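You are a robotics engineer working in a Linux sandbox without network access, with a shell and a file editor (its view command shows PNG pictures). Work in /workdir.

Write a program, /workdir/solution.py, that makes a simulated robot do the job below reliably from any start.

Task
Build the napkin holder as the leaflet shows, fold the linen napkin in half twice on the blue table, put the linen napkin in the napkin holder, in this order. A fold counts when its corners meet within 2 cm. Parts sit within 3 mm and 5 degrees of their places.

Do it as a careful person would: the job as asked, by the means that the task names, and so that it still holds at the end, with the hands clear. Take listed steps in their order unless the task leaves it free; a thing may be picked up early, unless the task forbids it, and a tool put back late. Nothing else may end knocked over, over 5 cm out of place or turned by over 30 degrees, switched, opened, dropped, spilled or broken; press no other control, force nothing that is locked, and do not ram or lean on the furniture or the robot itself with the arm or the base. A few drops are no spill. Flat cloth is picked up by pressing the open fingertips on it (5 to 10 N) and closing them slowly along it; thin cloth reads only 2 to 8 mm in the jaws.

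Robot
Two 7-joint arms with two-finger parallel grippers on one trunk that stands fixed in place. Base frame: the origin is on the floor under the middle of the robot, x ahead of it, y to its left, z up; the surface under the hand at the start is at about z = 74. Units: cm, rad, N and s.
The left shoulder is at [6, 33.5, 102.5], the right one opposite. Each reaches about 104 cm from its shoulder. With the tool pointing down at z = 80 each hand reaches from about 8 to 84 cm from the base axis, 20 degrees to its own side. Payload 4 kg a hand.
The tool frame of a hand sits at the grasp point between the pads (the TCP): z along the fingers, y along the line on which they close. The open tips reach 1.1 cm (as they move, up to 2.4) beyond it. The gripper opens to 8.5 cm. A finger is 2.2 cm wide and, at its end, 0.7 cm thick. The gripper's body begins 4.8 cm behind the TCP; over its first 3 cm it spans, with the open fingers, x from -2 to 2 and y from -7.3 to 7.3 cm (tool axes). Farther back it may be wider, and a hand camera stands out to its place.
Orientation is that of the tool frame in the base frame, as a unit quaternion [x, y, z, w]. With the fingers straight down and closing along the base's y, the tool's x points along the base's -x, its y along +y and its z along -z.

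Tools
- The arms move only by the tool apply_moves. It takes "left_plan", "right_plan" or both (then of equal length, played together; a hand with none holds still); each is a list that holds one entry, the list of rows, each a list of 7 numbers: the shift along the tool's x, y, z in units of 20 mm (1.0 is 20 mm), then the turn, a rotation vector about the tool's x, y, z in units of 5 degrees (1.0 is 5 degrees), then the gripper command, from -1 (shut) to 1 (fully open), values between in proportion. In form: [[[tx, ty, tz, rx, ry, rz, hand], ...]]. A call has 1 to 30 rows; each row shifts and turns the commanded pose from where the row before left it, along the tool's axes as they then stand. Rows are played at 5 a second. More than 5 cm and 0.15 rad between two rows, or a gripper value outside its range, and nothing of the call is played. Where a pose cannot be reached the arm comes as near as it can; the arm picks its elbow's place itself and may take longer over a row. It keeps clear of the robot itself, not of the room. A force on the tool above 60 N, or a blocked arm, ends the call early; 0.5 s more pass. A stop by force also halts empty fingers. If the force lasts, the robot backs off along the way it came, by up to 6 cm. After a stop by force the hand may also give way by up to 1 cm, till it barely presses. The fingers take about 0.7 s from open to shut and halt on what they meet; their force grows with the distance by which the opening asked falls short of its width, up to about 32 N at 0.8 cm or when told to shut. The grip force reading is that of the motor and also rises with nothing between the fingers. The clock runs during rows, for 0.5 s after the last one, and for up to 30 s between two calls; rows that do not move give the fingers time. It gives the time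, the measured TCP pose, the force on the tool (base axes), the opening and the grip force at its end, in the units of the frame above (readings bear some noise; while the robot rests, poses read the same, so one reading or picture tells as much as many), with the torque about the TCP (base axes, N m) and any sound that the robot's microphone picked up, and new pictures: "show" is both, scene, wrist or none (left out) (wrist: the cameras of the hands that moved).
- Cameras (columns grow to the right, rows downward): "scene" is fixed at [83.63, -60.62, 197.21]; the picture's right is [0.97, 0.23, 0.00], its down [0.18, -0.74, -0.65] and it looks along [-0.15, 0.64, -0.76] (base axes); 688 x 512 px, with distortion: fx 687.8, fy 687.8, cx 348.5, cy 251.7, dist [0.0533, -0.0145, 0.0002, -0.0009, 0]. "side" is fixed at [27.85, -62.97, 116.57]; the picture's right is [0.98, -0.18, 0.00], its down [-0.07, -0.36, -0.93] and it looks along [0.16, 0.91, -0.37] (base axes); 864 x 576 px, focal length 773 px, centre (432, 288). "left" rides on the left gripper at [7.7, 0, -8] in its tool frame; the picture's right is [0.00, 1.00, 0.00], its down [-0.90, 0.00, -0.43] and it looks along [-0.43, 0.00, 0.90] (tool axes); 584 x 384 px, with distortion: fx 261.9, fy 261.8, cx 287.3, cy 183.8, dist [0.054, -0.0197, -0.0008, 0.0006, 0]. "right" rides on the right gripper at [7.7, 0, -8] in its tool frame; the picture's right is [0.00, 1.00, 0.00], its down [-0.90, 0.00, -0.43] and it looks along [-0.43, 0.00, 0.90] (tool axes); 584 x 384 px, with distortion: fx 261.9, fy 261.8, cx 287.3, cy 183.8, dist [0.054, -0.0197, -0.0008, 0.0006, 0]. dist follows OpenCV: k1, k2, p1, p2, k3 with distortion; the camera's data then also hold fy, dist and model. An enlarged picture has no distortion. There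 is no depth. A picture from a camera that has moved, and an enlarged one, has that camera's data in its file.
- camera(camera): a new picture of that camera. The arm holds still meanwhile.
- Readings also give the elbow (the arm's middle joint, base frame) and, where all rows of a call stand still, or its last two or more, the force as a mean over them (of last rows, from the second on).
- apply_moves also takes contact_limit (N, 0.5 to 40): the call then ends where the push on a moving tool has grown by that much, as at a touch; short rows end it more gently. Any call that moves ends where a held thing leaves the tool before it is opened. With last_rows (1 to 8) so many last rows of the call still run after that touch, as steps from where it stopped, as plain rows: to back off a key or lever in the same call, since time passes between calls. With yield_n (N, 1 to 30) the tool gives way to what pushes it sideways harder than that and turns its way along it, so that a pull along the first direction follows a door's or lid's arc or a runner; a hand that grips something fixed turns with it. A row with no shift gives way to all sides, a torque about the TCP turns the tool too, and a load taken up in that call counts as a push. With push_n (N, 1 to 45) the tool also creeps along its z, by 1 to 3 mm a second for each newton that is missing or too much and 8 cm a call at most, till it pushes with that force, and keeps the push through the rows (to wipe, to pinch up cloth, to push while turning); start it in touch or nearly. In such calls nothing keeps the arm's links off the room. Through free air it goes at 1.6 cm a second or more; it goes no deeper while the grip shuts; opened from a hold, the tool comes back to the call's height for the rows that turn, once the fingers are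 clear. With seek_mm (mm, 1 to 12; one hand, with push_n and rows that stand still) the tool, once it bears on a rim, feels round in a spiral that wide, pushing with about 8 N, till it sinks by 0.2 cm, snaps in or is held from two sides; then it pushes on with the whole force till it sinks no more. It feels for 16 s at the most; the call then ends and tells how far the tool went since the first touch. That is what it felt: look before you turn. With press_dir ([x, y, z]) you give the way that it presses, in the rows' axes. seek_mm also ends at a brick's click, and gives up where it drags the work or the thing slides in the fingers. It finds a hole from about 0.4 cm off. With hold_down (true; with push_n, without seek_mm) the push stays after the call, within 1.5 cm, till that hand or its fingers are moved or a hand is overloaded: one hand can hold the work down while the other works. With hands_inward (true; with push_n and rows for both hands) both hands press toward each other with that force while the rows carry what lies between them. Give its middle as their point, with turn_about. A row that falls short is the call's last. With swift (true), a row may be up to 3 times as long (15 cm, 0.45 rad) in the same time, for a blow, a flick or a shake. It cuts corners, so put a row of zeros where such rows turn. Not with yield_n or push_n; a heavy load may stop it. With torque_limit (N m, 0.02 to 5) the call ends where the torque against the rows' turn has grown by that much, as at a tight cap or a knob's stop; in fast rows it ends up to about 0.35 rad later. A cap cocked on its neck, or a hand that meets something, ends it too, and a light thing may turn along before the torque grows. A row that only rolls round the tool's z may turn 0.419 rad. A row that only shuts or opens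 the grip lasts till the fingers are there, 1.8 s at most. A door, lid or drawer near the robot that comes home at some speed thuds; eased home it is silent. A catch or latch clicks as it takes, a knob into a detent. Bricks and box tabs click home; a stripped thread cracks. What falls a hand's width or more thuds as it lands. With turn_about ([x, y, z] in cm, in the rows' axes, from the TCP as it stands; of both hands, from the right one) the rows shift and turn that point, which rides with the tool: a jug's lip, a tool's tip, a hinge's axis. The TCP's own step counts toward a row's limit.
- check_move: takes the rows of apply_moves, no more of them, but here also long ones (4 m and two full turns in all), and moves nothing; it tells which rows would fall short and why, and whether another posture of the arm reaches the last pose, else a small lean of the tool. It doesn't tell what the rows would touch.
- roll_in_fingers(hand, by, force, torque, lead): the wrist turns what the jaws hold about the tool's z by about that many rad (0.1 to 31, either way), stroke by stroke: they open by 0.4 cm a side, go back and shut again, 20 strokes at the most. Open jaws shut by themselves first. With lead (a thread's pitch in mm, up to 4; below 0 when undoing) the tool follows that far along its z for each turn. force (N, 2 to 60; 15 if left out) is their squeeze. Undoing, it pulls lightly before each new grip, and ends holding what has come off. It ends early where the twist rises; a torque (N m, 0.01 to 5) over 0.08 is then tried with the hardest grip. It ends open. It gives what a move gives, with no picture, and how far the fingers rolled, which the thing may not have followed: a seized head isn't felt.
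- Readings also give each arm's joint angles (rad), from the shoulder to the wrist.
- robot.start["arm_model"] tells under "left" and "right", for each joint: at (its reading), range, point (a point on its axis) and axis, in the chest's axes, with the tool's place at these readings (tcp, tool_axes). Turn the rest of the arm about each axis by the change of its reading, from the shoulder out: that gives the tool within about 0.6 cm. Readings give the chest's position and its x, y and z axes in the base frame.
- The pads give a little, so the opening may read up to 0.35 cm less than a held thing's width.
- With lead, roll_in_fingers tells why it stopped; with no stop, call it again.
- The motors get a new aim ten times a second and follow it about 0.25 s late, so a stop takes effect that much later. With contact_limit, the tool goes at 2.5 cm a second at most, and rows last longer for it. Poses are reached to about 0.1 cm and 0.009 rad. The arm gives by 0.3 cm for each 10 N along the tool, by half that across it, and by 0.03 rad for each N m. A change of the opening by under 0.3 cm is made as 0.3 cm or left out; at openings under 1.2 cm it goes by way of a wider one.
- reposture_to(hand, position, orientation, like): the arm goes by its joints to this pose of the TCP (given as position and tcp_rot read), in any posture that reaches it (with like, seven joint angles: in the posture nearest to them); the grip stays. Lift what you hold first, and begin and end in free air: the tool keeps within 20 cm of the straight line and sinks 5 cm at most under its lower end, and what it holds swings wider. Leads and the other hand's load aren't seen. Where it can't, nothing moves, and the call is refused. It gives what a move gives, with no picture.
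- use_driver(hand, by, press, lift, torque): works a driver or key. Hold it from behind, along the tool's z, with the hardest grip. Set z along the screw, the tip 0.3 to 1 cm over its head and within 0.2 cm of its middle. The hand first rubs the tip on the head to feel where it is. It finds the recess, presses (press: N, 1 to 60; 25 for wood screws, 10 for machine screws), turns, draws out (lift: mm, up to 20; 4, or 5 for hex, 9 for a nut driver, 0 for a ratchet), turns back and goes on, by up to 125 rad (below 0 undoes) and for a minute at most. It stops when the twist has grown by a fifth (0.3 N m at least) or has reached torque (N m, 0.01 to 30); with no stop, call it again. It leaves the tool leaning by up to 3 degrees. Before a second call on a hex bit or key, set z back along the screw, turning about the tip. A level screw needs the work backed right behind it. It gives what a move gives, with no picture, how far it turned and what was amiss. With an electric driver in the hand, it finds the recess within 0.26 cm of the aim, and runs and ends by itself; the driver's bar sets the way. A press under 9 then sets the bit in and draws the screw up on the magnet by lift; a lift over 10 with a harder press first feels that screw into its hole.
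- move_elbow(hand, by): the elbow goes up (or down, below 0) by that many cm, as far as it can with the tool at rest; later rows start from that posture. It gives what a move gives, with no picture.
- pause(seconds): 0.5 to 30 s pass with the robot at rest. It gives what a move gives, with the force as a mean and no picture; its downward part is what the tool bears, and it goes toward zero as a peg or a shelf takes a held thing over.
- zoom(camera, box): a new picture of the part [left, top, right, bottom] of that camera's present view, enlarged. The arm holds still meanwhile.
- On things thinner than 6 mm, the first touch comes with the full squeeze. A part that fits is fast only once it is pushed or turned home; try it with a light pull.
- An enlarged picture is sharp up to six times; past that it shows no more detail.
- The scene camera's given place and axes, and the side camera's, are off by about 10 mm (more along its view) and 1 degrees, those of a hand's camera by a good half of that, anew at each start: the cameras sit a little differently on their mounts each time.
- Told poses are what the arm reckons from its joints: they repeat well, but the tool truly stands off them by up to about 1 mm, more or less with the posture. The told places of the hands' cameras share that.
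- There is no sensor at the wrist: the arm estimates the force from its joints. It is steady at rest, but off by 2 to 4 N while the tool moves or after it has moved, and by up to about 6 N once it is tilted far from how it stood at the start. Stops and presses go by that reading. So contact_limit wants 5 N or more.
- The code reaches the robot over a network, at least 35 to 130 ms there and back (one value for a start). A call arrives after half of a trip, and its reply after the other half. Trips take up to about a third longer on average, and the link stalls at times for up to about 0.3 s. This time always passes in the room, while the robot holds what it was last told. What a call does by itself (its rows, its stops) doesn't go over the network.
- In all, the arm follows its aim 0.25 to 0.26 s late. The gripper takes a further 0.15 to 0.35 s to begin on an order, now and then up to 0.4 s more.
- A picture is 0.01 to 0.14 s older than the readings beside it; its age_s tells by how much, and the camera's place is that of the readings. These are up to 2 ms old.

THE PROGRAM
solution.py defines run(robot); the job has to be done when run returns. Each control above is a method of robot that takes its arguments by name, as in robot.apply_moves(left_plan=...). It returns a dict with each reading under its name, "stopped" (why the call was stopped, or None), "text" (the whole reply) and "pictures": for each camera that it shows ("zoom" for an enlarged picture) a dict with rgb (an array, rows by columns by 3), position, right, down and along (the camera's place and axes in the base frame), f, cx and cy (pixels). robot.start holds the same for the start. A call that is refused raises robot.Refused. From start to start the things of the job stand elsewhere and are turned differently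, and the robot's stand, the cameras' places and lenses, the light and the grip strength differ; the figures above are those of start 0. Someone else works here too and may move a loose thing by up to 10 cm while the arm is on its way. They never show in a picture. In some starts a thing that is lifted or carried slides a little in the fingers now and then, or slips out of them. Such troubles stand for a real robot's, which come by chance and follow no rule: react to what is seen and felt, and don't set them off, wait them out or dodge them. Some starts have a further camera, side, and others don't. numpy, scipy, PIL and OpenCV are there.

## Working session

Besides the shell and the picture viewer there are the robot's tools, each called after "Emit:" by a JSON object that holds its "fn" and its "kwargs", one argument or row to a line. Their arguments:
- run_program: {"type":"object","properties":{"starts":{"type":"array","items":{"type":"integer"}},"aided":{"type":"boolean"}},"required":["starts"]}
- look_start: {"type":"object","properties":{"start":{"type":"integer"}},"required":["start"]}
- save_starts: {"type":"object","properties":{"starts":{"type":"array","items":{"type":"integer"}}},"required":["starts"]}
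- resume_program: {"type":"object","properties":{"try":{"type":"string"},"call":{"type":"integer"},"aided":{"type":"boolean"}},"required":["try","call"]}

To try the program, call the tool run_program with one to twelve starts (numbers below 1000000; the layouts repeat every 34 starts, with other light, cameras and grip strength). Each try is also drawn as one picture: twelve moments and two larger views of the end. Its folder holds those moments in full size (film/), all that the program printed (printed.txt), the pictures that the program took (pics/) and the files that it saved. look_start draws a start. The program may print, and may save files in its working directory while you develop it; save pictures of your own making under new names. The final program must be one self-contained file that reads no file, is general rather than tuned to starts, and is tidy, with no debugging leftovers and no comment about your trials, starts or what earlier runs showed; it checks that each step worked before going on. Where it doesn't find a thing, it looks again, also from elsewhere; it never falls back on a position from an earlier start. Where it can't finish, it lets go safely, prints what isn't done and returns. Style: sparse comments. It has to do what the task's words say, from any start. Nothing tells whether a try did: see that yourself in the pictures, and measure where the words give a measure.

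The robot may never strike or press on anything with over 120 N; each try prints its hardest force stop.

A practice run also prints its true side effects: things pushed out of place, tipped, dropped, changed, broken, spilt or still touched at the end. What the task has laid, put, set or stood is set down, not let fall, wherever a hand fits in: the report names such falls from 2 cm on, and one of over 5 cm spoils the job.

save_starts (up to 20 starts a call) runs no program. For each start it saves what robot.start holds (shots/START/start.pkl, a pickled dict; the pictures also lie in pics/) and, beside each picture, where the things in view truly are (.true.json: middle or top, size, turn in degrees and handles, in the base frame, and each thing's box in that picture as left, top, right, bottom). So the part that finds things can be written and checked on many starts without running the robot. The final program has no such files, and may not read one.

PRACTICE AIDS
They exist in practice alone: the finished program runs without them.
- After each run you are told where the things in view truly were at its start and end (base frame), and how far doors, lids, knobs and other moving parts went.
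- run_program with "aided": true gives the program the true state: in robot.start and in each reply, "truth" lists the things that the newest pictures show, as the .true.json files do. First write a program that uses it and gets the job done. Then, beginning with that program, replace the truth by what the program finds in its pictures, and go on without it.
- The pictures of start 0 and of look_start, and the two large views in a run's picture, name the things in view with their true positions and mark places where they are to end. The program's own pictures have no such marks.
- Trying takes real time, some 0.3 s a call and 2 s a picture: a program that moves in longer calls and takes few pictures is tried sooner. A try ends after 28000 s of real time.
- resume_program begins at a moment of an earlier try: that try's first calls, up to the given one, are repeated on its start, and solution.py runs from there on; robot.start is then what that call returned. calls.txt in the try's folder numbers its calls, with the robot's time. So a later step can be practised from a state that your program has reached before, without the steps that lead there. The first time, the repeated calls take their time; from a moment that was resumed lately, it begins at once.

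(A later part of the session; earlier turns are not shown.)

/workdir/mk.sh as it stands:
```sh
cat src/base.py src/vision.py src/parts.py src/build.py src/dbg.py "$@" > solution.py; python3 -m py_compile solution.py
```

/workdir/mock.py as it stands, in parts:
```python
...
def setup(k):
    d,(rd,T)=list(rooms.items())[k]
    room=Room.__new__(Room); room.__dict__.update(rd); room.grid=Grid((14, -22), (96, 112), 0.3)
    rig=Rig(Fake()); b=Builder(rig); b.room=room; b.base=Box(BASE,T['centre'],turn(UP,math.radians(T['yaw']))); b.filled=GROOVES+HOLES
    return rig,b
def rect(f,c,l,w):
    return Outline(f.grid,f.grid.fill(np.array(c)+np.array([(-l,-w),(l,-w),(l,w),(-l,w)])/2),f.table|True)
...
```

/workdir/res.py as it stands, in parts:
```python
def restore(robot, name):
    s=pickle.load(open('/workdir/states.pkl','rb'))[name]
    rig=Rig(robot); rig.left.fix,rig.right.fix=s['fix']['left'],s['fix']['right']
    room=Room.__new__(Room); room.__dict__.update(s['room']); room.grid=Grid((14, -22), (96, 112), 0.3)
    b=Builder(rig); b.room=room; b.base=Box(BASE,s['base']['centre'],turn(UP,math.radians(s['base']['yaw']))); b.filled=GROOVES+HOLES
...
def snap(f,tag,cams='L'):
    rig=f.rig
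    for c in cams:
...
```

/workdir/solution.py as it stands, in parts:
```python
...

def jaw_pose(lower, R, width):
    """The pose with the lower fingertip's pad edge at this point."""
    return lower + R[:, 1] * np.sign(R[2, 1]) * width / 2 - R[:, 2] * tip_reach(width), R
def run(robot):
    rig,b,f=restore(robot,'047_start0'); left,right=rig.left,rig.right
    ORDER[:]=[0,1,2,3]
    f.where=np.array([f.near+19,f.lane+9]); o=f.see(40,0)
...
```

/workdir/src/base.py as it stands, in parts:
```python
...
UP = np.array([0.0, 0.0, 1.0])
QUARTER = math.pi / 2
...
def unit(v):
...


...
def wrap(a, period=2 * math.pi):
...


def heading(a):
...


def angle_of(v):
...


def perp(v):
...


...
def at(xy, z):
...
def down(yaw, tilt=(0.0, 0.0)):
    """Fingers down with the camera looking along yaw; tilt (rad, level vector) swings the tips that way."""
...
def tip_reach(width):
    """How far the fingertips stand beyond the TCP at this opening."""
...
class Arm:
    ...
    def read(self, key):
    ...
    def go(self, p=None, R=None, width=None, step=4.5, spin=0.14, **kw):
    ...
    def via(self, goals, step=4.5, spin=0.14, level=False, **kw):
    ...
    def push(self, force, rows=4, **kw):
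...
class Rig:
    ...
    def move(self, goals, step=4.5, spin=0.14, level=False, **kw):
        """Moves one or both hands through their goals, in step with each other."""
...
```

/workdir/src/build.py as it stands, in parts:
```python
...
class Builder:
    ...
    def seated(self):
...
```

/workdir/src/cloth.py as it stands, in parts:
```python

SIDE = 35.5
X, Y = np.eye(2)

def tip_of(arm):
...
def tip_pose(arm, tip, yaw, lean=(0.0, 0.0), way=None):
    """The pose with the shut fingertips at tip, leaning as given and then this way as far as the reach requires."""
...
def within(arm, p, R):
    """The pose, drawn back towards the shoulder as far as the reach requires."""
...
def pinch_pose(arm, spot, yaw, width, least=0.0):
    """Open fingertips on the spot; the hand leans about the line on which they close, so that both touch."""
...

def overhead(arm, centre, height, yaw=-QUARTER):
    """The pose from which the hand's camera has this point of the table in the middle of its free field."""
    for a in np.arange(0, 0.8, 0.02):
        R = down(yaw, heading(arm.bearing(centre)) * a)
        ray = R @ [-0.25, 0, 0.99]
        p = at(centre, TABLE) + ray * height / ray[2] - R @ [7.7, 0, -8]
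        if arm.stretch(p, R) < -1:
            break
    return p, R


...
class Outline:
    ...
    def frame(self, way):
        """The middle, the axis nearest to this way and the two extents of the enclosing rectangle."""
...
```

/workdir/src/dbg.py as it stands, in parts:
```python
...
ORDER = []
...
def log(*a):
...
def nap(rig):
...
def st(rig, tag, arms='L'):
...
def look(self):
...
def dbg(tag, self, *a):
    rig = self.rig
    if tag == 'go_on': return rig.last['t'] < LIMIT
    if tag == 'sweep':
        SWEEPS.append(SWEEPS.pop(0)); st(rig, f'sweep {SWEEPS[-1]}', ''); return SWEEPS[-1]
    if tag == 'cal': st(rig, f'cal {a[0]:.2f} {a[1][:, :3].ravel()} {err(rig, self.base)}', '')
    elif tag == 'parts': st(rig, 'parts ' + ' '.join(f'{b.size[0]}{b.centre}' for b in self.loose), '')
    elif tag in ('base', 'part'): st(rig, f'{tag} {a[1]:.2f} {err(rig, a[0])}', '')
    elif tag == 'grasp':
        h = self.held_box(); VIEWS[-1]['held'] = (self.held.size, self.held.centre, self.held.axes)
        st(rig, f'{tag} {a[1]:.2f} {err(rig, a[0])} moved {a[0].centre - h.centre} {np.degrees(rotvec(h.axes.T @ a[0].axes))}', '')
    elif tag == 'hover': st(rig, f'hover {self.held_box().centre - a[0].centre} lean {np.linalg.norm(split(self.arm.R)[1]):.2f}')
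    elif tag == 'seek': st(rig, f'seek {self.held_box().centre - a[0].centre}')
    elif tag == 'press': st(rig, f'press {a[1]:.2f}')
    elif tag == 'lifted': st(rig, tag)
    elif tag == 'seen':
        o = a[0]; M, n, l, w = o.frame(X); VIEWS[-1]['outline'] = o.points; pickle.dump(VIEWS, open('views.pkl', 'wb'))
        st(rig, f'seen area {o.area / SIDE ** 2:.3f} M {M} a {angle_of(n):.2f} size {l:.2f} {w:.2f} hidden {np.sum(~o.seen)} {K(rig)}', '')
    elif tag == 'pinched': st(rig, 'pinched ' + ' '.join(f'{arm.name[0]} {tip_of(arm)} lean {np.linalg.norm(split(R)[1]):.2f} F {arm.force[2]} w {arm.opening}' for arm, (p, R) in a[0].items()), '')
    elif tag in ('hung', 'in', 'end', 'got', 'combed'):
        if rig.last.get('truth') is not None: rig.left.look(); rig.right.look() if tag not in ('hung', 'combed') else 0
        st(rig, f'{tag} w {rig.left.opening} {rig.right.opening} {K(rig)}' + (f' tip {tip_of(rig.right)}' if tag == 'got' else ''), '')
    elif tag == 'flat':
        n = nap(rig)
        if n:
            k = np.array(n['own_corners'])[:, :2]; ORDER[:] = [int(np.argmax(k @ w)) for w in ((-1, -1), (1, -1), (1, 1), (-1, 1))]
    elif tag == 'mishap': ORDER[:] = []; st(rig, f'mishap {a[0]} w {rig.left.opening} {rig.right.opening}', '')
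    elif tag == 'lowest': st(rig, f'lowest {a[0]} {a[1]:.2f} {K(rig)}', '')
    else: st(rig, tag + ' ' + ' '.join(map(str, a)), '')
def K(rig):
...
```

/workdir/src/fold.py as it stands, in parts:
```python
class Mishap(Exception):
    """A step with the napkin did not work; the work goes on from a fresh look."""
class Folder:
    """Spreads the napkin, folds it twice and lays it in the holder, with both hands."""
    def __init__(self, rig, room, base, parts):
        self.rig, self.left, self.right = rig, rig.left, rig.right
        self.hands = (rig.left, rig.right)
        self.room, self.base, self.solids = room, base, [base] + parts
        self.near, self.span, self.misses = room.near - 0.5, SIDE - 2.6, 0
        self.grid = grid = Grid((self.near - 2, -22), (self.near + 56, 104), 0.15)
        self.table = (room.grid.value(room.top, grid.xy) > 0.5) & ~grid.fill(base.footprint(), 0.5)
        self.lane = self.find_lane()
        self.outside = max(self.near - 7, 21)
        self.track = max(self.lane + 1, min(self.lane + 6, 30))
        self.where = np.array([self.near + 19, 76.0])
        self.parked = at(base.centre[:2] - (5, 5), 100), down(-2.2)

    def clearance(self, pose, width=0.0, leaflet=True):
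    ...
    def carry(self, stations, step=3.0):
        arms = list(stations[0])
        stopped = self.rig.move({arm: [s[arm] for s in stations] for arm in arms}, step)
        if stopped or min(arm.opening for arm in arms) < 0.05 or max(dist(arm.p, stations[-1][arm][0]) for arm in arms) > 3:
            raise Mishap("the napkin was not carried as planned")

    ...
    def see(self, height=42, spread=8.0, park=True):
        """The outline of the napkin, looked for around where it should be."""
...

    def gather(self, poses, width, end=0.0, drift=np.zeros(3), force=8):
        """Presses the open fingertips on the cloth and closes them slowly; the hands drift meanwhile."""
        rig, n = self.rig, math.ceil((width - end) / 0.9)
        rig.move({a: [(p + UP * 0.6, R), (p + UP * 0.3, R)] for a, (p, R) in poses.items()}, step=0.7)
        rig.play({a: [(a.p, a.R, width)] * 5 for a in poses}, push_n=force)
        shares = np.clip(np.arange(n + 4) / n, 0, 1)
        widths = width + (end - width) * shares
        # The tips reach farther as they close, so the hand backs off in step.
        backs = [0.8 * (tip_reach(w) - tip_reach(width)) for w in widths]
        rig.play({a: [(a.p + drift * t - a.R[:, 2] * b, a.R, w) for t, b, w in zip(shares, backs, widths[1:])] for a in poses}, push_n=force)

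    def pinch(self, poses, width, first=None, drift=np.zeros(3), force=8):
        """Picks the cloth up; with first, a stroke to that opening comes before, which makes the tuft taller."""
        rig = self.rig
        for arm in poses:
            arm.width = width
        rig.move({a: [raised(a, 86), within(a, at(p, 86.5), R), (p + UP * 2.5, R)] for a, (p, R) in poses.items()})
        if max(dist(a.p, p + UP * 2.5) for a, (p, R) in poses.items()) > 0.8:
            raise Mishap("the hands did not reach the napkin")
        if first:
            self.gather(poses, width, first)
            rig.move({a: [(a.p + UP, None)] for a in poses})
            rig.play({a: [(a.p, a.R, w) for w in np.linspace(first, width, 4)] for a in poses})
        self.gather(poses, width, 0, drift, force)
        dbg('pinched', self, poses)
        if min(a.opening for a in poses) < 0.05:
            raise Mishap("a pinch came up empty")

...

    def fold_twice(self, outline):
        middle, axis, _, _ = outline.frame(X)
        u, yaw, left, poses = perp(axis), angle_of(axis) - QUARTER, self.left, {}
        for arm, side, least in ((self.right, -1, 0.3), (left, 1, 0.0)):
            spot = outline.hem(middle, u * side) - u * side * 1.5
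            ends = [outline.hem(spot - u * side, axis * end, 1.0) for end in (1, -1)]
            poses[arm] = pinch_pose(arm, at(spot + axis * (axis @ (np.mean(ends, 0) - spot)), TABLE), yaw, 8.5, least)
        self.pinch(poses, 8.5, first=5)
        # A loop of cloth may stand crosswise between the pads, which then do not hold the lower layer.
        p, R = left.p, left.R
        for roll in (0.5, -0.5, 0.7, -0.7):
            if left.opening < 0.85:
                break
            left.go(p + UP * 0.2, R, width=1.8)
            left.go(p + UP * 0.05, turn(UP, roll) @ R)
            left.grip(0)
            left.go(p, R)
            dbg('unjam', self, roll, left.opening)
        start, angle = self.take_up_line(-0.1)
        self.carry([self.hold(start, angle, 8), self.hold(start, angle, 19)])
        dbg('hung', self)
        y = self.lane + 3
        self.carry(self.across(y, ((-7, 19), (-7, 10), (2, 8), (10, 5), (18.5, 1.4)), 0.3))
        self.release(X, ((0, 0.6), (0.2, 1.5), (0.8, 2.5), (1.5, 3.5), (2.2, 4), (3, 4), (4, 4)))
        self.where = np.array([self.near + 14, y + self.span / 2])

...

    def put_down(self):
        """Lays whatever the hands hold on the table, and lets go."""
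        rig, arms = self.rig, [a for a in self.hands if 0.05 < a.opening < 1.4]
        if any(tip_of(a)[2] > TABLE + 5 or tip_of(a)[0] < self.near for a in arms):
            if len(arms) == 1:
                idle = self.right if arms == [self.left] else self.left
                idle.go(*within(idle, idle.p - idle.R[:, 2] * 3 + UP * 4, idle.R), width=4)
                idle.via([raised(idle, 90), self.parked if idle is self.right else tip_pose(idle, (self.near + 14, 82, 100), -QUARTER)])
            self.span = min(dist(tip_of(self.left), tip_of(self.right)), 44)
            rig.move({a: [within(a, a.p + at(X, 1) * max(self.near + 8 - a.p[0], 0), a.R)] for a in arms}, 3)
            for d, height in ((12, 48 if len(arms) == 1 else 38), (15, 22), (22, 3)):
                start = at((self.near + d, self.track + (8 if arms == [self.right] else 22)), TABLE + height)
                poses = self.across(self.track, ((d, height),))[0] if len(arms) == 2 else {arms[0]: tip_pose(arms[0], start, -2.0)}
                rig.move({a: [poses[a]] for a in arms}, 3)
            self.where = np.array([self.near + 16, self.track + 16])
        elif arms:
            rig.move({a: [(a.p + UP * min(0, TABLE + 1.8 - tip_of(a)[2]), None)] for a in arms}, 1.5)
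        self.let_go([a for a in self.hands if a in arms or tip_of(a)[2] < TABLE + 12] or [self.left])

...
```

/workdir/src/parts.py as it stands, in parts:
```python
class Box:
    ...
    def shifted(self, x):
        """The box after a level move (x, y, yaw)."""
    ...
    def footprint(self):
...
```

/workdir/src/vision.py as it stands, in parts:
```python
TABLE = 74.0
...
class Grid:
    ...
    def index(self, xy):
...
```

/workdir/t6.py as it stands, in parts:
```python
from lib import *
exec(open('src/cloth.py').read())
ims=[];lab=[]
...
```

View /tmp/m.png

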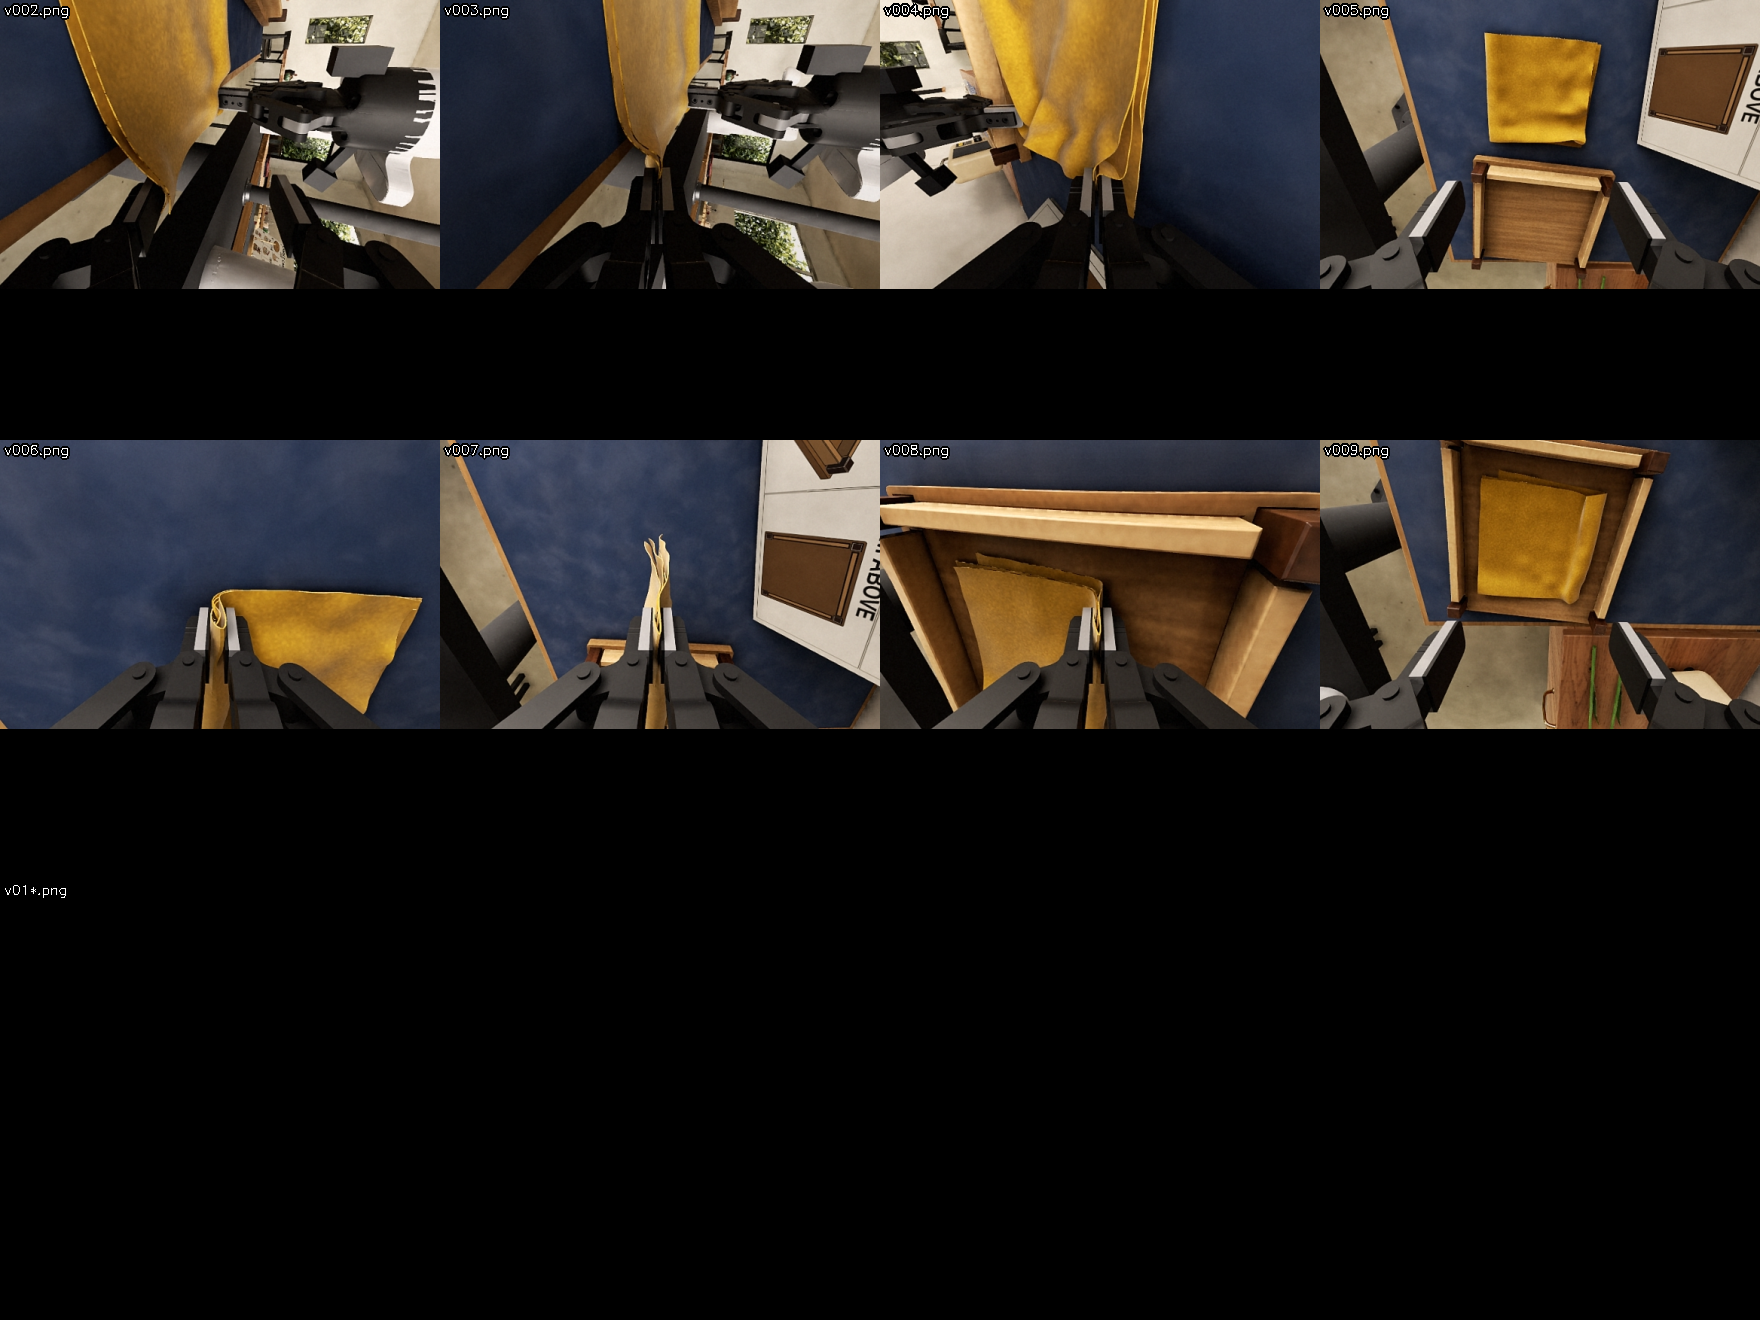

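```bash
cd /workdir; cp src/fold.py fold_047.py; python3 - <<'E'
s=open('src/fold.py').read()
i=s.index('    def fold_twice'); j=s.index('    def put_down')
new='''    def draw_to_edge(self, outline):
        """Pinches the folded napkin's near right corner, and slides its near end out over the table's edge."""
        left, right = self.left, self.right
        middle, n, _, _ = outline.frame(X)
        u, yaw = perp(n), angle_of(n)
        end = outline.hem(middle, -n, 6) + n * 0.4
        fold, hem = outline.hem(end + n * 2.2, -u, 1.0), outline.hem(end + n * 5.4, u, 2.5)
        self.pinch({right: pinch_pose(right, at(fold + u * 0.9, TABLE), yaw, 3.6)}, 3.6, at(u * 1.8, 0))
        p, R = pinch_pose(left, at(hem - u * 3.7, TABLE), yaw - math.pi, 4)
        left.width = 4
        self.rig.move({left: [(p + UP * 8, R), (p + UP * 2, R)], right: [(right.p + UP * 0.6, None)] * 2})
        left.go(p + UP * 0.3, step=0.7)
        left.push(6, rows=5)
        shift = X * (self.near - OVERHANG - (hem - n * 5.4)[0])
        self.carry([{right: (right.p + at(shift, 0), None), left: (left.p + at(shift, 0), None)}], 1.0)
        left.go(left.p + UP * 3)
        self.where = middle + shift + u * 3

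    def take_end(self, outline, length):
        """Takes the near end of the folded napkin in both hands; gives its near and its far left corner."""
        left, spare = self.left, (outline.frame(X)[2] - length) / 2
        self.draw_to_edge(outline)
        outline = self.see(36, 0, park=False)
        a, b = (outline.hem(np.array([self.near + d, outline.centre[1]]), Y, 2.0) - Y * 0.25 for d in (3, length - OVERHANG - 4))
        n = unit(b - a)
        far = outline.hem(b - perp(n) * 3.5, n, 2.5) + perp(n) * 3.5 - n * spare
        corner = np.array([far[0] - n[0] * (length - 0.1), a[1]])
        dbg('corner', self, corner, far)
        if abs(self.near - corner[0] - OVERHANG) > 1.2:
            raise Mishap("the napkin does not hang over the edge as planned")
        # One finger comes up under the overhang, so that all layers lie flat between the pads.
        grip, steep, flat = np.array([min(corner[0] + 1, self.near - 2.4), corner[1] - 2.1]), down(-math.pi, -Y * 0.9), down(-math.pi, -Y * 1.25)
        left.width = 6.5
        left.via([jaw_pose(at(grip + Y * 5, TABLE + z), steep, 6.5) for z in (8, 2)])
        if left.via([jaw_pose(at(grip + Y * d, TABLE - 3.8), steep, 6.5) for d in (5, 0.3)], step=1.0, contact_limit=12):
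            raise Mishap("the hand did not get under the napkin's corner")
        left.via([jaw_pose(at(grip + Y * 0.2, TABLE - 1), steep, 6.5), jaw_pose(at(grip, TABLE + 1.2), flat, 6.5)], step=1.0, spin=0.08)
        widths = np.clip(np.arange(6.5, -2.5, -0.82), 0, None)
        self.rig.play({left: [(*jaw_pose(at(grip, TABLE + 1.2), flat, w), ahead) for w, ahead in zip(widths, widths[1:])]})
        self.holds = {left: (grip[0] - corner[0], 2.2), self.right: (2.2, corner[1] - tip_of(self.right)[1] + 0.2)}
        dbg('took', self)
        return corner, far

    def turned(self, corner, yaw, share, leans):
        """Both hands with the held end's left corner at this point, that share of the way through turning it over."""
        n, roll = heading(yaw), math.pi * share
        tips = {a: corner + at(n * math.cos(roll), -math.sin(roll)) * deep - at(perp(n) * side, 0) for a, (deep, side) in self.holds.items()}
        return {self.left: tip_pose(self.left, tips[self.left], yaw - math.pi + 0.98 * roll, -perp(n) * leans[0]),
                self.right: tip_pose(self.right, tips[self.right], yaw - roll, perp(n) * leans[1])}

    def slip_out(self, u, ways):
        """Lifts the upper fingers, then draws the lower ones out sideways and up."""
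        steps = ((0.7, 0), (1.4, 0.7), (2, 1.4), (2, 2), (2, 2))
        self.rig.play({a: [(*jaw_pose(tip_of(a), a.R, w), behind) for w, behind in steps] for a in self.hands})
        self.rig.move({a: [within(a, a.p + at(u * d + perp(u) * back, z), a.R) for d, z, back in (way, (way[0] * 1.4, 9, 3))]
                       for a, way in zip(self.hands, ways)}, step=1.2)

    def fold_twice(self, outline):
        corner, far = self.take_end(outline, SIDE)
        n = unit(far - corner)
        # The low end of the path draws the upper half taut.
        path = ((0.14, 6, 0.25), (0.4, 11, 0.55), (0.6, 9, 0.8), (0.8, 4.5, 0.93), (1, 1.1, 1))
        self.carry([self.turned(at(corner + (far - n * 0.4 - corner) * t, TABLE + h), angle_of(n), share, (1.2 - 0.25 * t, 0.3)) for t, h, share in path], 2.0)
        dbg('took', self)
        self.slip_out(perp(n), ((3.5, 0.1, 0), (-3, 1.5, 0)))
        self.where = far - (n + perp(n)) * SIDE / 4

    def lay_in(self, outline):
        """Takes the folded napkin by its last fold and trails it over the holder's side onto the base."""
        corner, _ = self.take_end(outline, SIDE / 2)
        yaw = wrap(self.base.yaw, QUARTER)
        n = heading(yaw)
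        side = self.base.centre[:2] + perp(n) * SIDE / 4
        out = max(-21, self.outside - side[0])
        self.carry([self.turned(at(corner + X * d, TABLE + h), 0, share, (1.1, 0.3)) for d, h, share in ((3, 8, 0.25), (8, 25, 0.5))], 2.5)
        dbg('took', self)
        path = ((out, 25, 0.5, 0.9), (out, 13, 0.55, 0.9), (-10, 10, 0.75, 0.8), (0, 7.5, 0.9, 0.6), (9.2, 3.1, 1, 0.45))
        self.carry([self.turned(at(side + n * d, TABLE + h), yaw, share, (lean, 0.3)) for d, h, share, lean in path], 2.5)
        dbg('took', self)
        self.slip_out(perp(n), ((1.8, 2, 0), (-1.8, 2, 0)))

'''
s=s[:i]+new+s[j:]
s=s.replace('''    def pinch(self, poses, width, first=None, drift=np.zeros(3), force=8):
        """Picks the cloth up; with first, a stroke to that opening comes before, which makes the tuft taller."""
''','''    def pinch(self, poses, width, drift=np.zeros(3)):
''')
s=s.replace('''        if first:
            self.gather(poses, width, first)
            rig.move({a: [(a.p + UP, None)] for a in poses})
            rig.play({a: [(a.p, a.R, w) for w in np.linspace(first, width, 4)] for a in poses})
        self.gather(poses, width, 0, drift, force)
''','''        self.gather(poses, width, drift)
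''')
s=s.replace('def gather(self, poses, width, end=0.0, drift=np.zeros(3), force=8):','def gather(self, poses, width, drift):').replace('math.ceil((width - end) / 0.9)','math.ceil(width / 0.9)').replace('widths = width + (end - width) * shares','widths = width * (1 - shares)').replace('push_n=force','push_n=8')
s=s.replace("min(arm.opening for arm in arms) < 0.05 or","min(arm.opening for arm in arms) < 0.05 or")
s=s.replace("SIDE - 2.6, 0\n","SIDE - 2.6, 0\n        self.holds = {}\n")
open('src/fold.py','w').write(s)
c=open('src/cloth.py').read()
c=c.replace('SIDE = 35.5\n','SIDE, OVERHANG = 35.5, 3.4\n').replace('def overhead(','''def jaw_pose(lower, R, width):
    """The pose with the pad of the lower fingertip at this point."""
    return lower + R[:, 1] * np.sign(R[2, 1]) * width / 2 - R[:, 2] * tip_reach(width), R


def overhead(''')
open('src/cloth.py','w').write(c)
d=open('src/dbg.py').read()
d=d.replace("    elif tag == 'flat':","""    elif tag == 'took':
        if rig.last.get('truth') is not None: rig.left.look()
        n = nap(rig); k = np.array(n['own_corners'])[ORDER] if n and ORDER else None
        st(rig, f"took w {rig.left.opening} {rig.right.opening} tips {tip_of(rig.left)} {tip_of(rig.right)} K {str(k.tolist()).replace(' ','') if k is not None else ''} top {n and n['top_z']}", '')
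    elif tag == 'flat':""")
open('src/dbg.py','w').write(d)
E
cat > exp.py <<'E'

def run(robot):
    rig,b,f=restore(robot,'047_start0'); left,right=rig.left,rig.right
    ORDER[:]=[0,1,2,3]
    f.where=np.array([f.near+19,f.lane+9]); o=f.see(40,0)
    f.fold_twice(o); o=f.see(34,0); f.lay_in(o)
    left.width=8.5; rig.move({right:[(right.p+UP*5,None),((26,-34,108),down(-2.5))],left:[(left.p+UP*5,None),overhead(left,f.base.centre[:2],32)]}); snap(f,'end'); log(K(rig))
E
sh mk.sh src/cloth.py src/fold.py res.py exp.py; python3 undef.py
cat > t10.py <<'E'
exec(open('mock.py').read())
for k in range(0,34):
    rig,b=setup(k)
    base=b.base; skew=wrap(base.yaw,QUARTER); base=base.shifted((0,0,-skew)); c=base.footprint(); sh=min(c[:,1].max()-17,c[:,1].min()-b.room.right-0.8); b.base=base.shifted((0,-max(sh,0),0))
    f=Folder(rig,b.room,b.base,b.seated()); worst={}
    play=rig.play
    def spy(paths,**kw):
        name=[x.name for x in traceback.extract_stack() if x.name in ('draw_to_edge','take_end','fold_twice','lay_in','slip_out')]
        for a,ps in paths.items():
            for p,R,w in ps:
                key=name[0][:4]+(name[-1][:4] if len(name)>1 else '')+a.name[0] if name else 'x'; worst[key]=round(min(worst.get(key,99),f.clearance((p,R),w)),1)
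        return play(paths,**kw)
    rig.play=spy; y=f.lane+0.5
    for a in f.hands: a.go(*tip_pose(a,(f.near+15,35 if a is f.left else 0,95),-2))
    f.see=lambda *a,**k: rect(f,(f.near+(L-3.4)/2+0.3,y+9),L-3.4,18.3)
    L=35.5; f.fold_twice(rect(f,(f.near+19.5,y+9),36.2,18.3))
    L=17.75; f.lay_in(rect(f,(f.near+23,y+9),18.4,18.3))
    print(k,round(f.near,1),round(f.lane,1),b.base.centre[:2].round(1),{k:float(v) for k,v in worst.items() if v<1.5})
E
python3 t10.py 2>&1 | cut -c1-220
```

```text
undefined {'SWEEPS', 'LIMIT'}
self.? {'__dict__'}
unused ['make_room', 'build']
apart -1.5 ['draw_to_edge:1379', 'move:185', 'spy:12']
apart -1.5 ['via:156', 'move:185', 'spy:12']
apart -1.5 ['draw_to_edge:1381', 'push:159', 'spy:12']
apart -1.5 ['carry:1112', 'move:185', 'spy:12']
apart -1.1 ['via:156', 'move:185', 'spy:12']
apart -1.4 ['draw_to_edge:1379', 'move:185', 'spy:12']
apart -1.5 ['via:156', 'move:185', 'spy:12']
apart -1.5 ['draw_to_edge:1381', 'push:159', 'spy:12']
apart -1.5 ['carry:1112', 'move:185', 'spy:12']
apart -1.1 ['via:156', 'move:185', 'spy:12']
0 34.5 21.9 [56.6  5. ] {'foldr': -0.1, 'foldslipr': 0.0, 'lay_drawr': 0.7, 'lay_l': 1.0, 'lay_r': 1.1, 'lay_slipl': 1.0, 'lay_slipr': 1.1}
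apart -1.5 ['draw_to_edge:1379', 'move:185', 'spy:12']
apart -1.5 ['via:156', 'move:185', 'spy:12']
apart -1.5 ['draw_to_edge:1381', 'push:159', 'spy:12']
apart -1.5 ['carry:1112', 'move:185', 'spy:12']
apart -1.1 ['via:156', 'move:185', 'spy:12']
apart -1.4 ['draw_to_edge:1379', 'move:185', 'spy:12']
apart -1.5 ['via:156', 'move:185', 'spy:12']
apart -1.5 ['draw_to_edge:1381', 'push:159', 'spy:12']
apart -1.5 ['carry:1112', 'move:185', 'spy:12']
apart -1.1 ['via:156', 'move:185', 'spy:12']
1 33.9 22.2 [53.2  5.3] {'folddrawr': 0.0, 'foldr': -0.3, 'foldslipr': -0.3, 'lay_drawr': 0.7, 'lay_l': 1.0, 'lay_r': 1.1, 'lay_slipl': 1.0, 'lay_slipr': 1.1}
apart -1.5 ['draw_to_edge:1379', 'move:185', 'spy:12']
apart -1.5 ['via:156', 'move:185', 'spy:12']
apart -1.5 ['draw_to_edge:1381', 'push:159', 'spy:12']
apart -1.5 ['carry:1112', 'move:185', 'spy:12']
apart -1.1 ['via:156', 'move:185', 'spy:12']
apart -1.4 ['draw_to_edge:1379', 'move:185', 'spy:12']
apart -1.4 ['via:156', 'move:185', 'spy:12']
apart -1.4 ['draw_to_edge:1381', 'push:159', 'spy:12']
apart -1.4 ['carry:1112', 'move:185', 'spy:12']
apart -1.0 ['via:156', 'move:185', 'spy:12']
2 34.5 22.2 [53.   5.3] {'folddrawr': -0.1, 'foldr': -0.6, 'foldslipr': -0.5, 'lay_drawr': 0.6, 'lay_l': 1.0, 'lay_r': 1.1, 'lay_slipl': 1.0, 'lay_slipr': 1.1}
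apart -1.5 ['draw_to_edge:1379', 'move:185', 'spy:12']
apart -1.5 ['via:156', 'move:185', 'spy:12']
apart -1.5 ['draw_to_edge:1381', 'push:159', 'spy:12']
apart -1.5 ['carry:1112', 'move:185', 'spy:12']
apart -1.1 ['via:156', 'move:185', 'spy:12']
apart -1.5 ['draw_to_edge:1379', 'move:185', 'spy:12']
apart -1.5 ['via:156', 'move:185', 'spy:12']
apart -1.5 ['draw_to_edge:1381', 'push:159', 'spy:12']
apart -1.5 ['carry:1112', 'move:185', 'spy:12']
apart -1.1 ['via:156', 'move:185', 'spy:12']
3 29.4 22.2 [49.5  5.3] {'folddrawr': 0.9, 'foldr': 0.2, 'foldslipr': 0.2, 'lay_drawr': 0.8, 'lay_l': 1.0, 'lay_r': 1.1, 'lay_slipl': 1.0, 'lay_slipr': 1.1}
apart -1.5 ['draw_to_edge:1379', 'move:185', 'spy:12']
apart -1.5 ['via:156', 'move:185', 'spy:12']
apart -1.5 ['draw_to_edge:1381', 'push:159', 'spy:12']
apart -1.5 ['carry:1112', 'move:185', 'spy:12']
apart -1.1 ['via:156', 'move:185', 'spy:12']
apart -1.5 ['draw_to_edge:1379', 'move:185', 'spy:12']
apart -1.5 ['via:156', 'move:185', 'spy:12']
apart -1.5 ['draw_to_edge:1381', 'push:159', 'spy:12']
apart -1.5 ['carry:1112', 'move:185', 'spy:12']
apart -1.1 ['via:156', 'move:185', 'spy:12']
4 29.4 22.2 [47.9  5.3] {'folddrawr': -0.1, 'foldr': -0.1, 'foldslipr': 0.0, 'lay_l': 1.0, 'lay_r': 1.1, 'lay_slipl': 1.0, 'lay_slipr': 1.1}
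apart -1.5 ['draw_to_edge:1379', 'move:185', 'spy:12']
apart -1.5 ['via:156', 'move:185', 'spy:12']
apart -1.5 ['draw_to_edge:1381', 'push:159', 'spy:12']
apart -1.5 ['carry:1112', 'move:185', 'spy:12']
apart -1.1 ['via:156', 'move:185', 'spy:12']
apart -1.5 ['draw_to_edge:1379', 'move:185', 'spy:12']
apart -1.5 ['via:156', 'move:185', 'spy:12']
apart -1.5 ['draw_to_edge:1381', 'push:159', 'spy:12']
apart -1.5 ['carry:1112', 'move:185', 'spy:12']
apart -1.1 ['via:156', 'move:185', 'spy:12']
5 34.5 20.0 [55.2  3.1] {'folddrawr': 1.4, 'foldr': 0.2, 'foldslipr': 0.3, 'lay_drawr': 0.7, 'lay_l': 1.0, 'lay_r': 1.1, 'lay_slipl': 1.0, 'lay_slipr': 1.1}
apart -1.5 ['draw_to_edge:1379', 'move:185', 'spy:12']
apart -1.5 ['via:156', 'move:185', 'spy:12']
apart -1.5 ['draw_to_edge:1381', 'push:159', 'spy:12']
apart -1.5 ['carry:1112', 'move:185', 'spy:12']
apart -1.1 ['via:156', 'move:185', 'spy:12']
apart -1.4 ['draw_to_edge:1379', 'move:185', 'spy:12']
apart -1.4 ['via:156', 'move:185', 'spy:12']
apart -1.4 ['draw_to_edge:1381', 'push:159', 'spy:12']
apart -1.4 ['carry:1112', 'move:185', 'spy:12']
apart -1.0 ['via:156', 'move:185', 'spy:12']
6 34.5 22.2 [52.5  5.3] {'folddrawr': -0.1, 'foldr': -0.5, 'foldslipr': -0.5, 'lay_l': 1.0, 'lay_r': 1.1, 'lay_slipl': 1.0, 'lay_slipr': 1.1}
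apart 0.4 ['pinch:1170', 'move:185', 'spy:12']
apart 0.7 ['gather:1158', 'move:185', 'spy:12']
apart 0.7 ['pinch:1173', 'gather:1159', 'spy:12']
apart -0.2 ['pinch:1173', 'gather:1164', 'spy:12']
apart -1.5 ['draw_to_edge:1379', 'move:185', 'spy:12']
apart -1.5 ['via:156', 'move:185', 'spy:12']
apart -1.5 ['draw_to_edge:1381', 'push:159', 'spy:12']
apart -1.5 ['carry:1112', 'move:185', 'spy:12']
apart -1.1 ['via:156', 'move:185', 'spy:12']
apart -1.5 ['draw_to_edge:1379', 'move:185', 'spy:12']
apart -1.5 ['via:156', 'move:185', 'spy:12']
apart -1.5 ['draw_to_edge:1381', 'push:159', 'spy:12']
apart -1.5 ['carry:1112', 'move:185', 'spy:12']
apart -1.1 ['via:156', 'move:185', 'spy:12']
7 24.3 27.0 [43.5 10.1] {'folddrawr': -0.0, 'foldr': -0.1, 'foldslipr': 0.1, 'lay_drawr': 0.7, 'lay_l': 1.0, 'lay_r': 1.1, 'lay_slipl': 1.0, 'lay_slipr': 1.1}
apart -1.5 ['draw_to_edge:1379', 'move:185', 'spy:12']
apart -1.5 ['via:156', 'move:185', 'spy:12']
apart -1.5 ['draw_to_edge:1381', 'push:159', 'spy:12']
apart -1.5 ['carry:1112', 'move:185', 'spy:12']
apart -1.1 ['via:156', 'move:185', 'spy:12']
apart -1.4 ['draw_to_edge:1379', 'move:185', 'spy:12']
apart -1.4 ['via:156', 'move:185', 'spy:12']
apart -1.4 ['draw_to_edge:1381', 'push:159', 'spy:12']
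apart -1.4 ['carry:1112', 'move:185', 'spy:12']
apart -1.0 ['via:156', 'move:185', 'spy:12']
8 34.5 22.2 [55.9  5.3] {'foldr': -0.3, 'foldslipr': -0.1, 'lay_drawr': 0.6, 'lay_l': 1.0, 'lay_r': 1.1, 'lay_slipl': 1.0, 'lay_slipr': 1.1}
apart -1.5 ['draw_to_edge:1379', 'move:185', 'spy:12']
apart -1.5 ['via:156', 'move:185', 'spy:12']
apart -1.5 ['draw_to_edge:1381', 'push:159', 'spy:12']
apart -1.5 ['carry:1112', 'move:185', 'spy:12']
apart -1.1 ['via:156', 'move:185', 'spy:12']
apart -1.5 ['draw_to_edge:1379', 'move:185', 'spy:12']
apart -1.5 ['via:156', 'move:185', 'spy:12']
apart -1.5 ['draw_to_edge:1381', 'push:159', 'spy:12']
apart -1.5 ['carry:1112', 'move:185', 'spy:12']
apart -1.1 ['via:156', 'move:185', 'spy:12']
9 34.5 20.0 [53.6  3.1] {'folddrawr': -0.1, 'foldr': -0.3, 'foldslipr': -0.2, 'lay_drawr': 0.7, 'lay_l': 1.0, 'lay_r': 1.1, 'lay_slipl': 1.0, 'lay_slipr': 1.1}
apart 0.9 ['pinch:1173', 'gather:1164', 'spy:12']
apart -1.5 ['draw_to_edge:1379', 'move:185', 'spy:12']
apart -1.5 ['via:156', 'move:185', 'spy:12']
apart -1.5 ['draw_to_edge:1381', 'push:159', 'spy:12']
apart -1.5 ['carry:1112', 'move:185', 'spy:12']
apart -1.1 ['via:156', 'move:185', 'spy:12']
apart -1.5 ['draw_to_edge:1379', 'move:185', 'spy:12']
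apart -1.5 ['via:156', 'move:185', 'spy:12']
apart -1.5 ['draw_to_edge:1381', 'push:159', 'spy:12']
apart -1.5 ['carry:1112', 'move:185', 'spy:12']
apart -1.1 ['via:156', 'move:185', 'spy:12']
10 29.4 24.7 [45.4  5.3] {'foldr': 0.3, 'foldslipr': 0.4, 'lay_l': 1.0, 'lay_r': 1.1, 'lay_slipl': 1.0, 'lay_slipr': 1.1}
apart -1.1 ['draw_to_edge:1379', 'move:185', 'spy:12']
apart -1.1 ['via:156', 'move:185', 'spy:12']
apart -1.1 ['draw_to_edge:1381', 'push:159', 'spy:12']
apart -1.1 ['carry:1112', 'move:185', 'spy:12']
apart -0.8 ['via:156', 'move:185', 'spy:12']
11 34.5 29.8 [51.3 10.4] {'foldr': -0.4, 'foldslipr': -0.5, 'lay_l': 1.0, 'lay_r': 1.1, 'lay_slipl': 1.0, 'lay_slipr': 1.1}
apart -1.5 ['draw_to_edge:1379', 'move:185', 'spy:12']
apart -1.5 ['via:156', 'move:185', 'spy:12']
apart -1.5 ['draw_to_edge:1381', 'push:159', 'spy:12']
apart -1.5 ['carry:1112', 'move:185', 'spy:12']
apart -1.1 ['via:156', 'move:185', 'spy:12']
apart -1.4 ['draw_to_edge:1379', 'move:185', 'spy:12']
apart -1.5 ['via:156', 'move:185', 'spy:12']
apart -1.5 ['draw_to_edge:1381', 'push:159', 'spy:12']
apart -1.5 ['carry:1112', 'move:185', 'spy:12']
apart -1.1 ['via:156', 'move:185', 'spy:12']
12 34.5 21.9 [56.6  5. ] {'foldr': -0.1, 'foldslipr': 0.0, 'lay_drawr': 0.7, 'lay_l': 1.0, 'lay_r': 1.1, 'lay_slipl': 1.0, 'lay_slipr': 1.1}
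apart -1.5 ['draw_to_edge:1379', 'move:185', 'spy:12']
apart -1.5 ['via:156', 'move:185', 'spy:12']
apart -1.5 ['draw_to_edge:1381', 'push:159', 'spy:12']
apart -1.5 ['carry:1112', 'move:185', 'spy:12']
apart -1.1 ['via:156', 'move:185', 'spy:12']
apart -1.4 ['draw_to_edge:1379', 'move:185', 'spy:12']
apart -1.4 ['via:156', 'move:185', 'spy:12']
apart -1.4 ['draw_to_edge:1381', 'push:159', 'spy:12']
apart -1.4 ['carry:1112', 'move:185', 'spy:12']
apart -1.0 ['via:156', 'move:185', 'spy:12']
13 34.2 22.2 [53.1  5.3] {'folddrawr': -0.1, 'foldr': -0.5, 'foldslipr': -0.4, 'lay_drawr': 0.6, 'lay_l': 1.0, 'lay_r': 1.1, 'lay_slipl': 1.0, 'lay_slipr': 1.1}
apart -1.5 ['draw_to_edge:1379', 'move:185', 'spy:12']
apart -1.5 ['via:156', 'move:185', 'spy:12']
apart -1.5 ['draw_to_edge:1381', 'push:159', 'spy:12']
apart -1.5 ['carry:1112', 'move:185', 'spy:12']
apart -1.1 ['via:156', 'move:185', 'spy:12']
apart -1.4 ['draw_to_edge:1379', 'move:185', 'spy:12']
apart -1.4 ['via:156', 'move:185', 'spy:12']
apart -1.4 ['draw_to_edge:1381', 'push:159', 'spy:12']
apart -1.4 ['carry:1112', 'move:185', 'spy:12']
apart -1.0 ['via:156', 'move:185', 'spy:12']
14 34.5 22.2 [53.7  5.3] {'folddrawr': -0.0, 'foldr': -0.3, 'foldslipr': -0.3, 'lay_drawr': 0.6, 'lay_l': 1.0, 'lay_r': 1.1, 'lay_slipl': 1.0, 'lay_slipr': 1.1}
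apart -1.5 ['draw_to_edge:1379', 'move:185', 'spy:12']
apart -1.5 ['via:156', 'move:185', 'spy:12']
apart -1.5 ['draw_to_edge:1381', 'push:159', 'spy:12']
apart -1.5 ['carry:1112', 'move:185', 'spy:12']
apart -1.1 ['via:156', 'move:185', 'spy:12']
apart -1.5 ['draw_to_edge:1379', 'move:185', 'spy:12']
apart -1.5 ['via:156', 'move:185', 'spy:12']
apart -1.5 ['draw_to_edge:1381', 'push:159', 'spy:12']
apart -1.5 ['carry:1112', 'move:185', 'spy:12']
apart -1.1 ['via:156', 'move:185', 'spy:12']
15 29.4 22.2 [49.5  5.3] {'folddrawr': 0.9, 'foldr': 0.2, 'foldslipr': 0.2, 'lay_drawr': 0.8, 'lay_l': 1.0, 'lay_r': 1.1, 'lay_slipl': 1.0, 'lay_slipr': 1.1}
apart -1.5 ['draw_to_edge:1379', 'move:185', 'spy:12']
apart -1.5 ['via:156', 'move:185', 'spy:12']
apart -1.5 ['draw_to_edge:1381', 'push:159', 'spy:12']
apart -1.5 ['carry:1112', 'move:185', 'spy:12']
apart -1.1 ['via:156', 'move:185', 'spy:12']
apart -1.5 ['draw_to_edge:1379', 'move:185', 'spy:12']
apart -1.5 ['via:156', 'move:185', 'spy:12']
apart -1.5 ['draw_to_edge:1381', 'push:159', 'spy:12']
apart -1.5 ['carry:1112', 'move:185', 'spy:12']
apart -1.1 ['via:156', 'move:185', 'spy:12']
16 29.4 22.2 [48.   5.3] {'folddrawr': -0.1, 'foldr': -0.1, 'foldslipr': 0.0, 'lay_l': 1.0, 'lay_r': 1.1, 'lay_slipl': 1.0, 'lay_slipr': 1.1}
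apart -1.5 ['draw_to_edge:1379', 'move:185', 'spy:12']
apart -1.5 ['via:156', 'move:185', 'spy:12']
apart -1.5 ['draw_to_edge:1381', 'push:159', 'spy:12']
apart -1.5 ['carry:1112', 'move:185', 'spy:12']
apart -1.1 ['via:156', 'move:185', 'spy:12']
apart -1.5 ['draw_to_edge:1379', 'move:185', 'spy:12']
apart -1.5 ['via:156', 'move:185', 'spy:12']
apart -1.5 ['draw_to_edge:1381', 'push:159', 'spy:12']
apart -1.5 ['carry:1112', 'move:185', 'spy:12']
apart -1.1 ['via:156', 'move:185', 'spy:12']
17 34.5 20.0 [54.4  3.1] {'folddrawr': 0.6, 'foldr': 0.2, 'foldslipr': 0.1, 'lay_drawr': 0.7, 'lay_l': 1.0, 'lay_r': 1.1, 'lay_slipl': 1.0, 'lay_slipr': 1.1}
apart -1.5 ['draw_to_edge:1379', 'move:185', 'spy:12']
apart -1.5 ['via:156', 'move:185', 'spy:12']
apart -1.5 ['draw_to_edge:1381', 'push:159', 'spy:12']
apart -1.5 ['carry:1112', 'move:185', 'spy:12']
apart -1.1 ['via:156', 'move:185', 'spy:12']
apart -1.4 ['draw_to_edge:1379', 'move:185', 'spy:12']
apart -1.4 ['via:156', 'move:185', 'spy:12']
apart -1.4 ['draw_to_edge:1381', 'push:159', 'spy:12']
apart -1.4 ['carry:1112', 'move:185', 'spy:12']
apart -1.0 ['via:156', 'move:185', 'spy:12']
18 34.2 22.2 [53.8  5.3] {'folddrawr': 0.4, 'foldr': -0.1, 'foldslipr': -0.0, 'lay_drawr': 0.6, 'lay_l': 1.0, 'lay_r': 1.1, 'lay_slipl': 1.0, 'lay_slipr': 1.1}
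apart -1.5 ['draw_to_edge:1379', 'move:185', 'spy:12']
apart -1.5 ['via:156', 'move:185', 'spy:12']
apart -1.5 ['draw_to_edge:1381', 'push:159', 'spy:12']
apart -1.5 ['carry:1112', 'move:185', 'spy:12']
apart -1.1 ['via:156', 'move:185', 'spy:12']
apart -1.4 ['draw_to_edge:1379', 'move:185', 'spy:12']
apart -1.4 ['via:156', 'move:185', 'spy:12']
apart -1.4 ['draw_to_edge:1381', 'push:159', 'spy:12']
apart -1.4 ['carry:1112', 'move:185', 'spy:12']
apart -1.0 ['via:156', 'move:185', 'spy:12']
19 34.2 22.2 [52.5  5.3] {'folddrawr': -0.1, 'foldr': -0.5, 'foldslipr': -0.4, 'lay_l': 1.0, 'lay_r': 1.1, 'lay_slipl': 1.0, 'lay_slipr': 1.1}
apart -1.5 ['draw_to_edge:1379', 'move:185', 'spy:12']
apart -1.5 ['via:156', 'move:185', 'spy:12']
apart -1.5 ['draw_to_edge:1381', 'push:159', 'spy:12']
apart -1.5 ['carry:1112', 'move:185', 'spy:12']
apart -1.1 ['via:156', 'move:185', 'spy:12']
apart -1.4 ['draw_to_edge:1379', 'move:185', 'spy:12']
apart -1.4 ['via:156', 'move:185', 'spy:12']
apart -1.4 ['draw_to_edge:1381', 'push:159', 'spy:12']
apart -1.4 ['carry:1112', 'move:185', 'spy:12']
apart -1.0 ['via:156', 'move:185', 'spy:12']
20 34.5 22.2 [55.6  5.3] {'foldr': -0.3, 'foldslipr': -0.1, 'lay_drawr': 0.6, 'lay_l': 1.0, 'lay_r': 1.1, 'lay_slipl': 1.0, 'lay_slipr': 1.1}
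apart -1.5 ['draw_to_edge:1379', 'move:185', 'spy:12']
apart -1.5 ['via:156', 'move:185', 'spy:12']
apart -1.5 ['draw_to_edge:1381', 'push:159', 'spy:12']
apart -1.5 ['carry:1112', 'move:185', 'spy:12']
apart -1.1 ['via:156', 'move:185', 'spy:12']
apart -1.5 ['draw_to_edge:1379', 'move:185', 'spy:12']
apart -1.5 ['via:156', 'move:185', 'spy:12']
apart -1.5 ['draw_to_edge:1381', 'push:159', 'spy:12']
apart -1.5 ['carry:1112', 'move:185', 'spy:12']
apart -1.1 ['via:156', 'move:185', 'spy:12']
21 34.5 20.0 [53.6  3.1] {'folddrawr': -0.1, 'foldr': -0.3, 'foldslipr': -0.2, 'lay_drawr': 0.7, 'lay_l': 1.0, 'lay_r': 1.1, 'lay_slipl': 1.0, 'lay_slipr': 1.1}
apart 0.4 ['pinch:1170', 'move:185', 'spy:12']
apart 0.7 ['gather:1158', 'move:185', 'spy:12']
apart 0.7 ['pinch:1173', 'gather:1159', 'spy:12']
apart -0.2 ['pinch:1173', 'gather:1164', 'spy:12']
apart -1.5 ['draw_to_edge:1379', 'move:185', 'spy:12']
apart -1.5 ['via:156', 'move:185', 'spy:12']
apart -1.5 ['draw_to_edge:1381', 'push:159', 'spy:12']
apart -1.5 ['carry:1112', 'move:185', 'spy:12']
apart -1.1 ['via:156', 'move:185', 'spy:12']
apart -1.5 ['draw_to_edge:1379', 'move:185', 'spy:12']
apart -1.5 ['via:156', 'move:185', 'spy:12']
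apart -1.5 ['draw_to_edge:1381', 'push:159', 'spy:12']
apart -1.5 ['carry:1112', 'move:185', 'spy:12']
apart -1.1 ['via:156', 'move:185', 'spy:12']
22 24.6 27.0 [43.7 10.1] {'folddrawr': -0.1, 'foldr': -0.1, 'foldslipr': -0.0, 'lay_drawr': 0.7, 'lay_l': 1.0, 'lay_r': 1.1, 'lay_slipl': 1.0, 'lay_slipr': 1.1}
apart -1.4 ['draw_to_edge:1379', 'move:185', 'spy:12']
apart -1.4 ['via:156', 'move:185', 'spy:12']
apart -1.4 ['draw_to_edge:1381', 'push:159', 'spy:12']
apart -1.4 ['carry:1112', 'move:185', 'spy:12']
apart -1.0 ['via:156', 'move:185', 'spy:12']
apart 1.0 ['draw_to_edge:1379', 'move:185', 'spy:12']
apart 0.9 ['via:156', 'move:185', 'spy:12']
apart 0.9 ['draw_to_edge:1381', 'push:159', 'spy:12']
apart 0.9 ['carry:1112', 'move:185', 'spy:12']
23 33.6 29.4 [54.8  9.5] {'lay_l': 1.0, 'lay_r': 1.1, 'lay_slipl': 1.0, 'lay_slipr': 1.1}
Traceback (most recent call last):
  File "/workdir/t10.py", line 3, in <module>
    rig,b=setup(k)
          ~~~~~^^^
  File "<string>", line 27, in setup
IndexError: list index out of range
```

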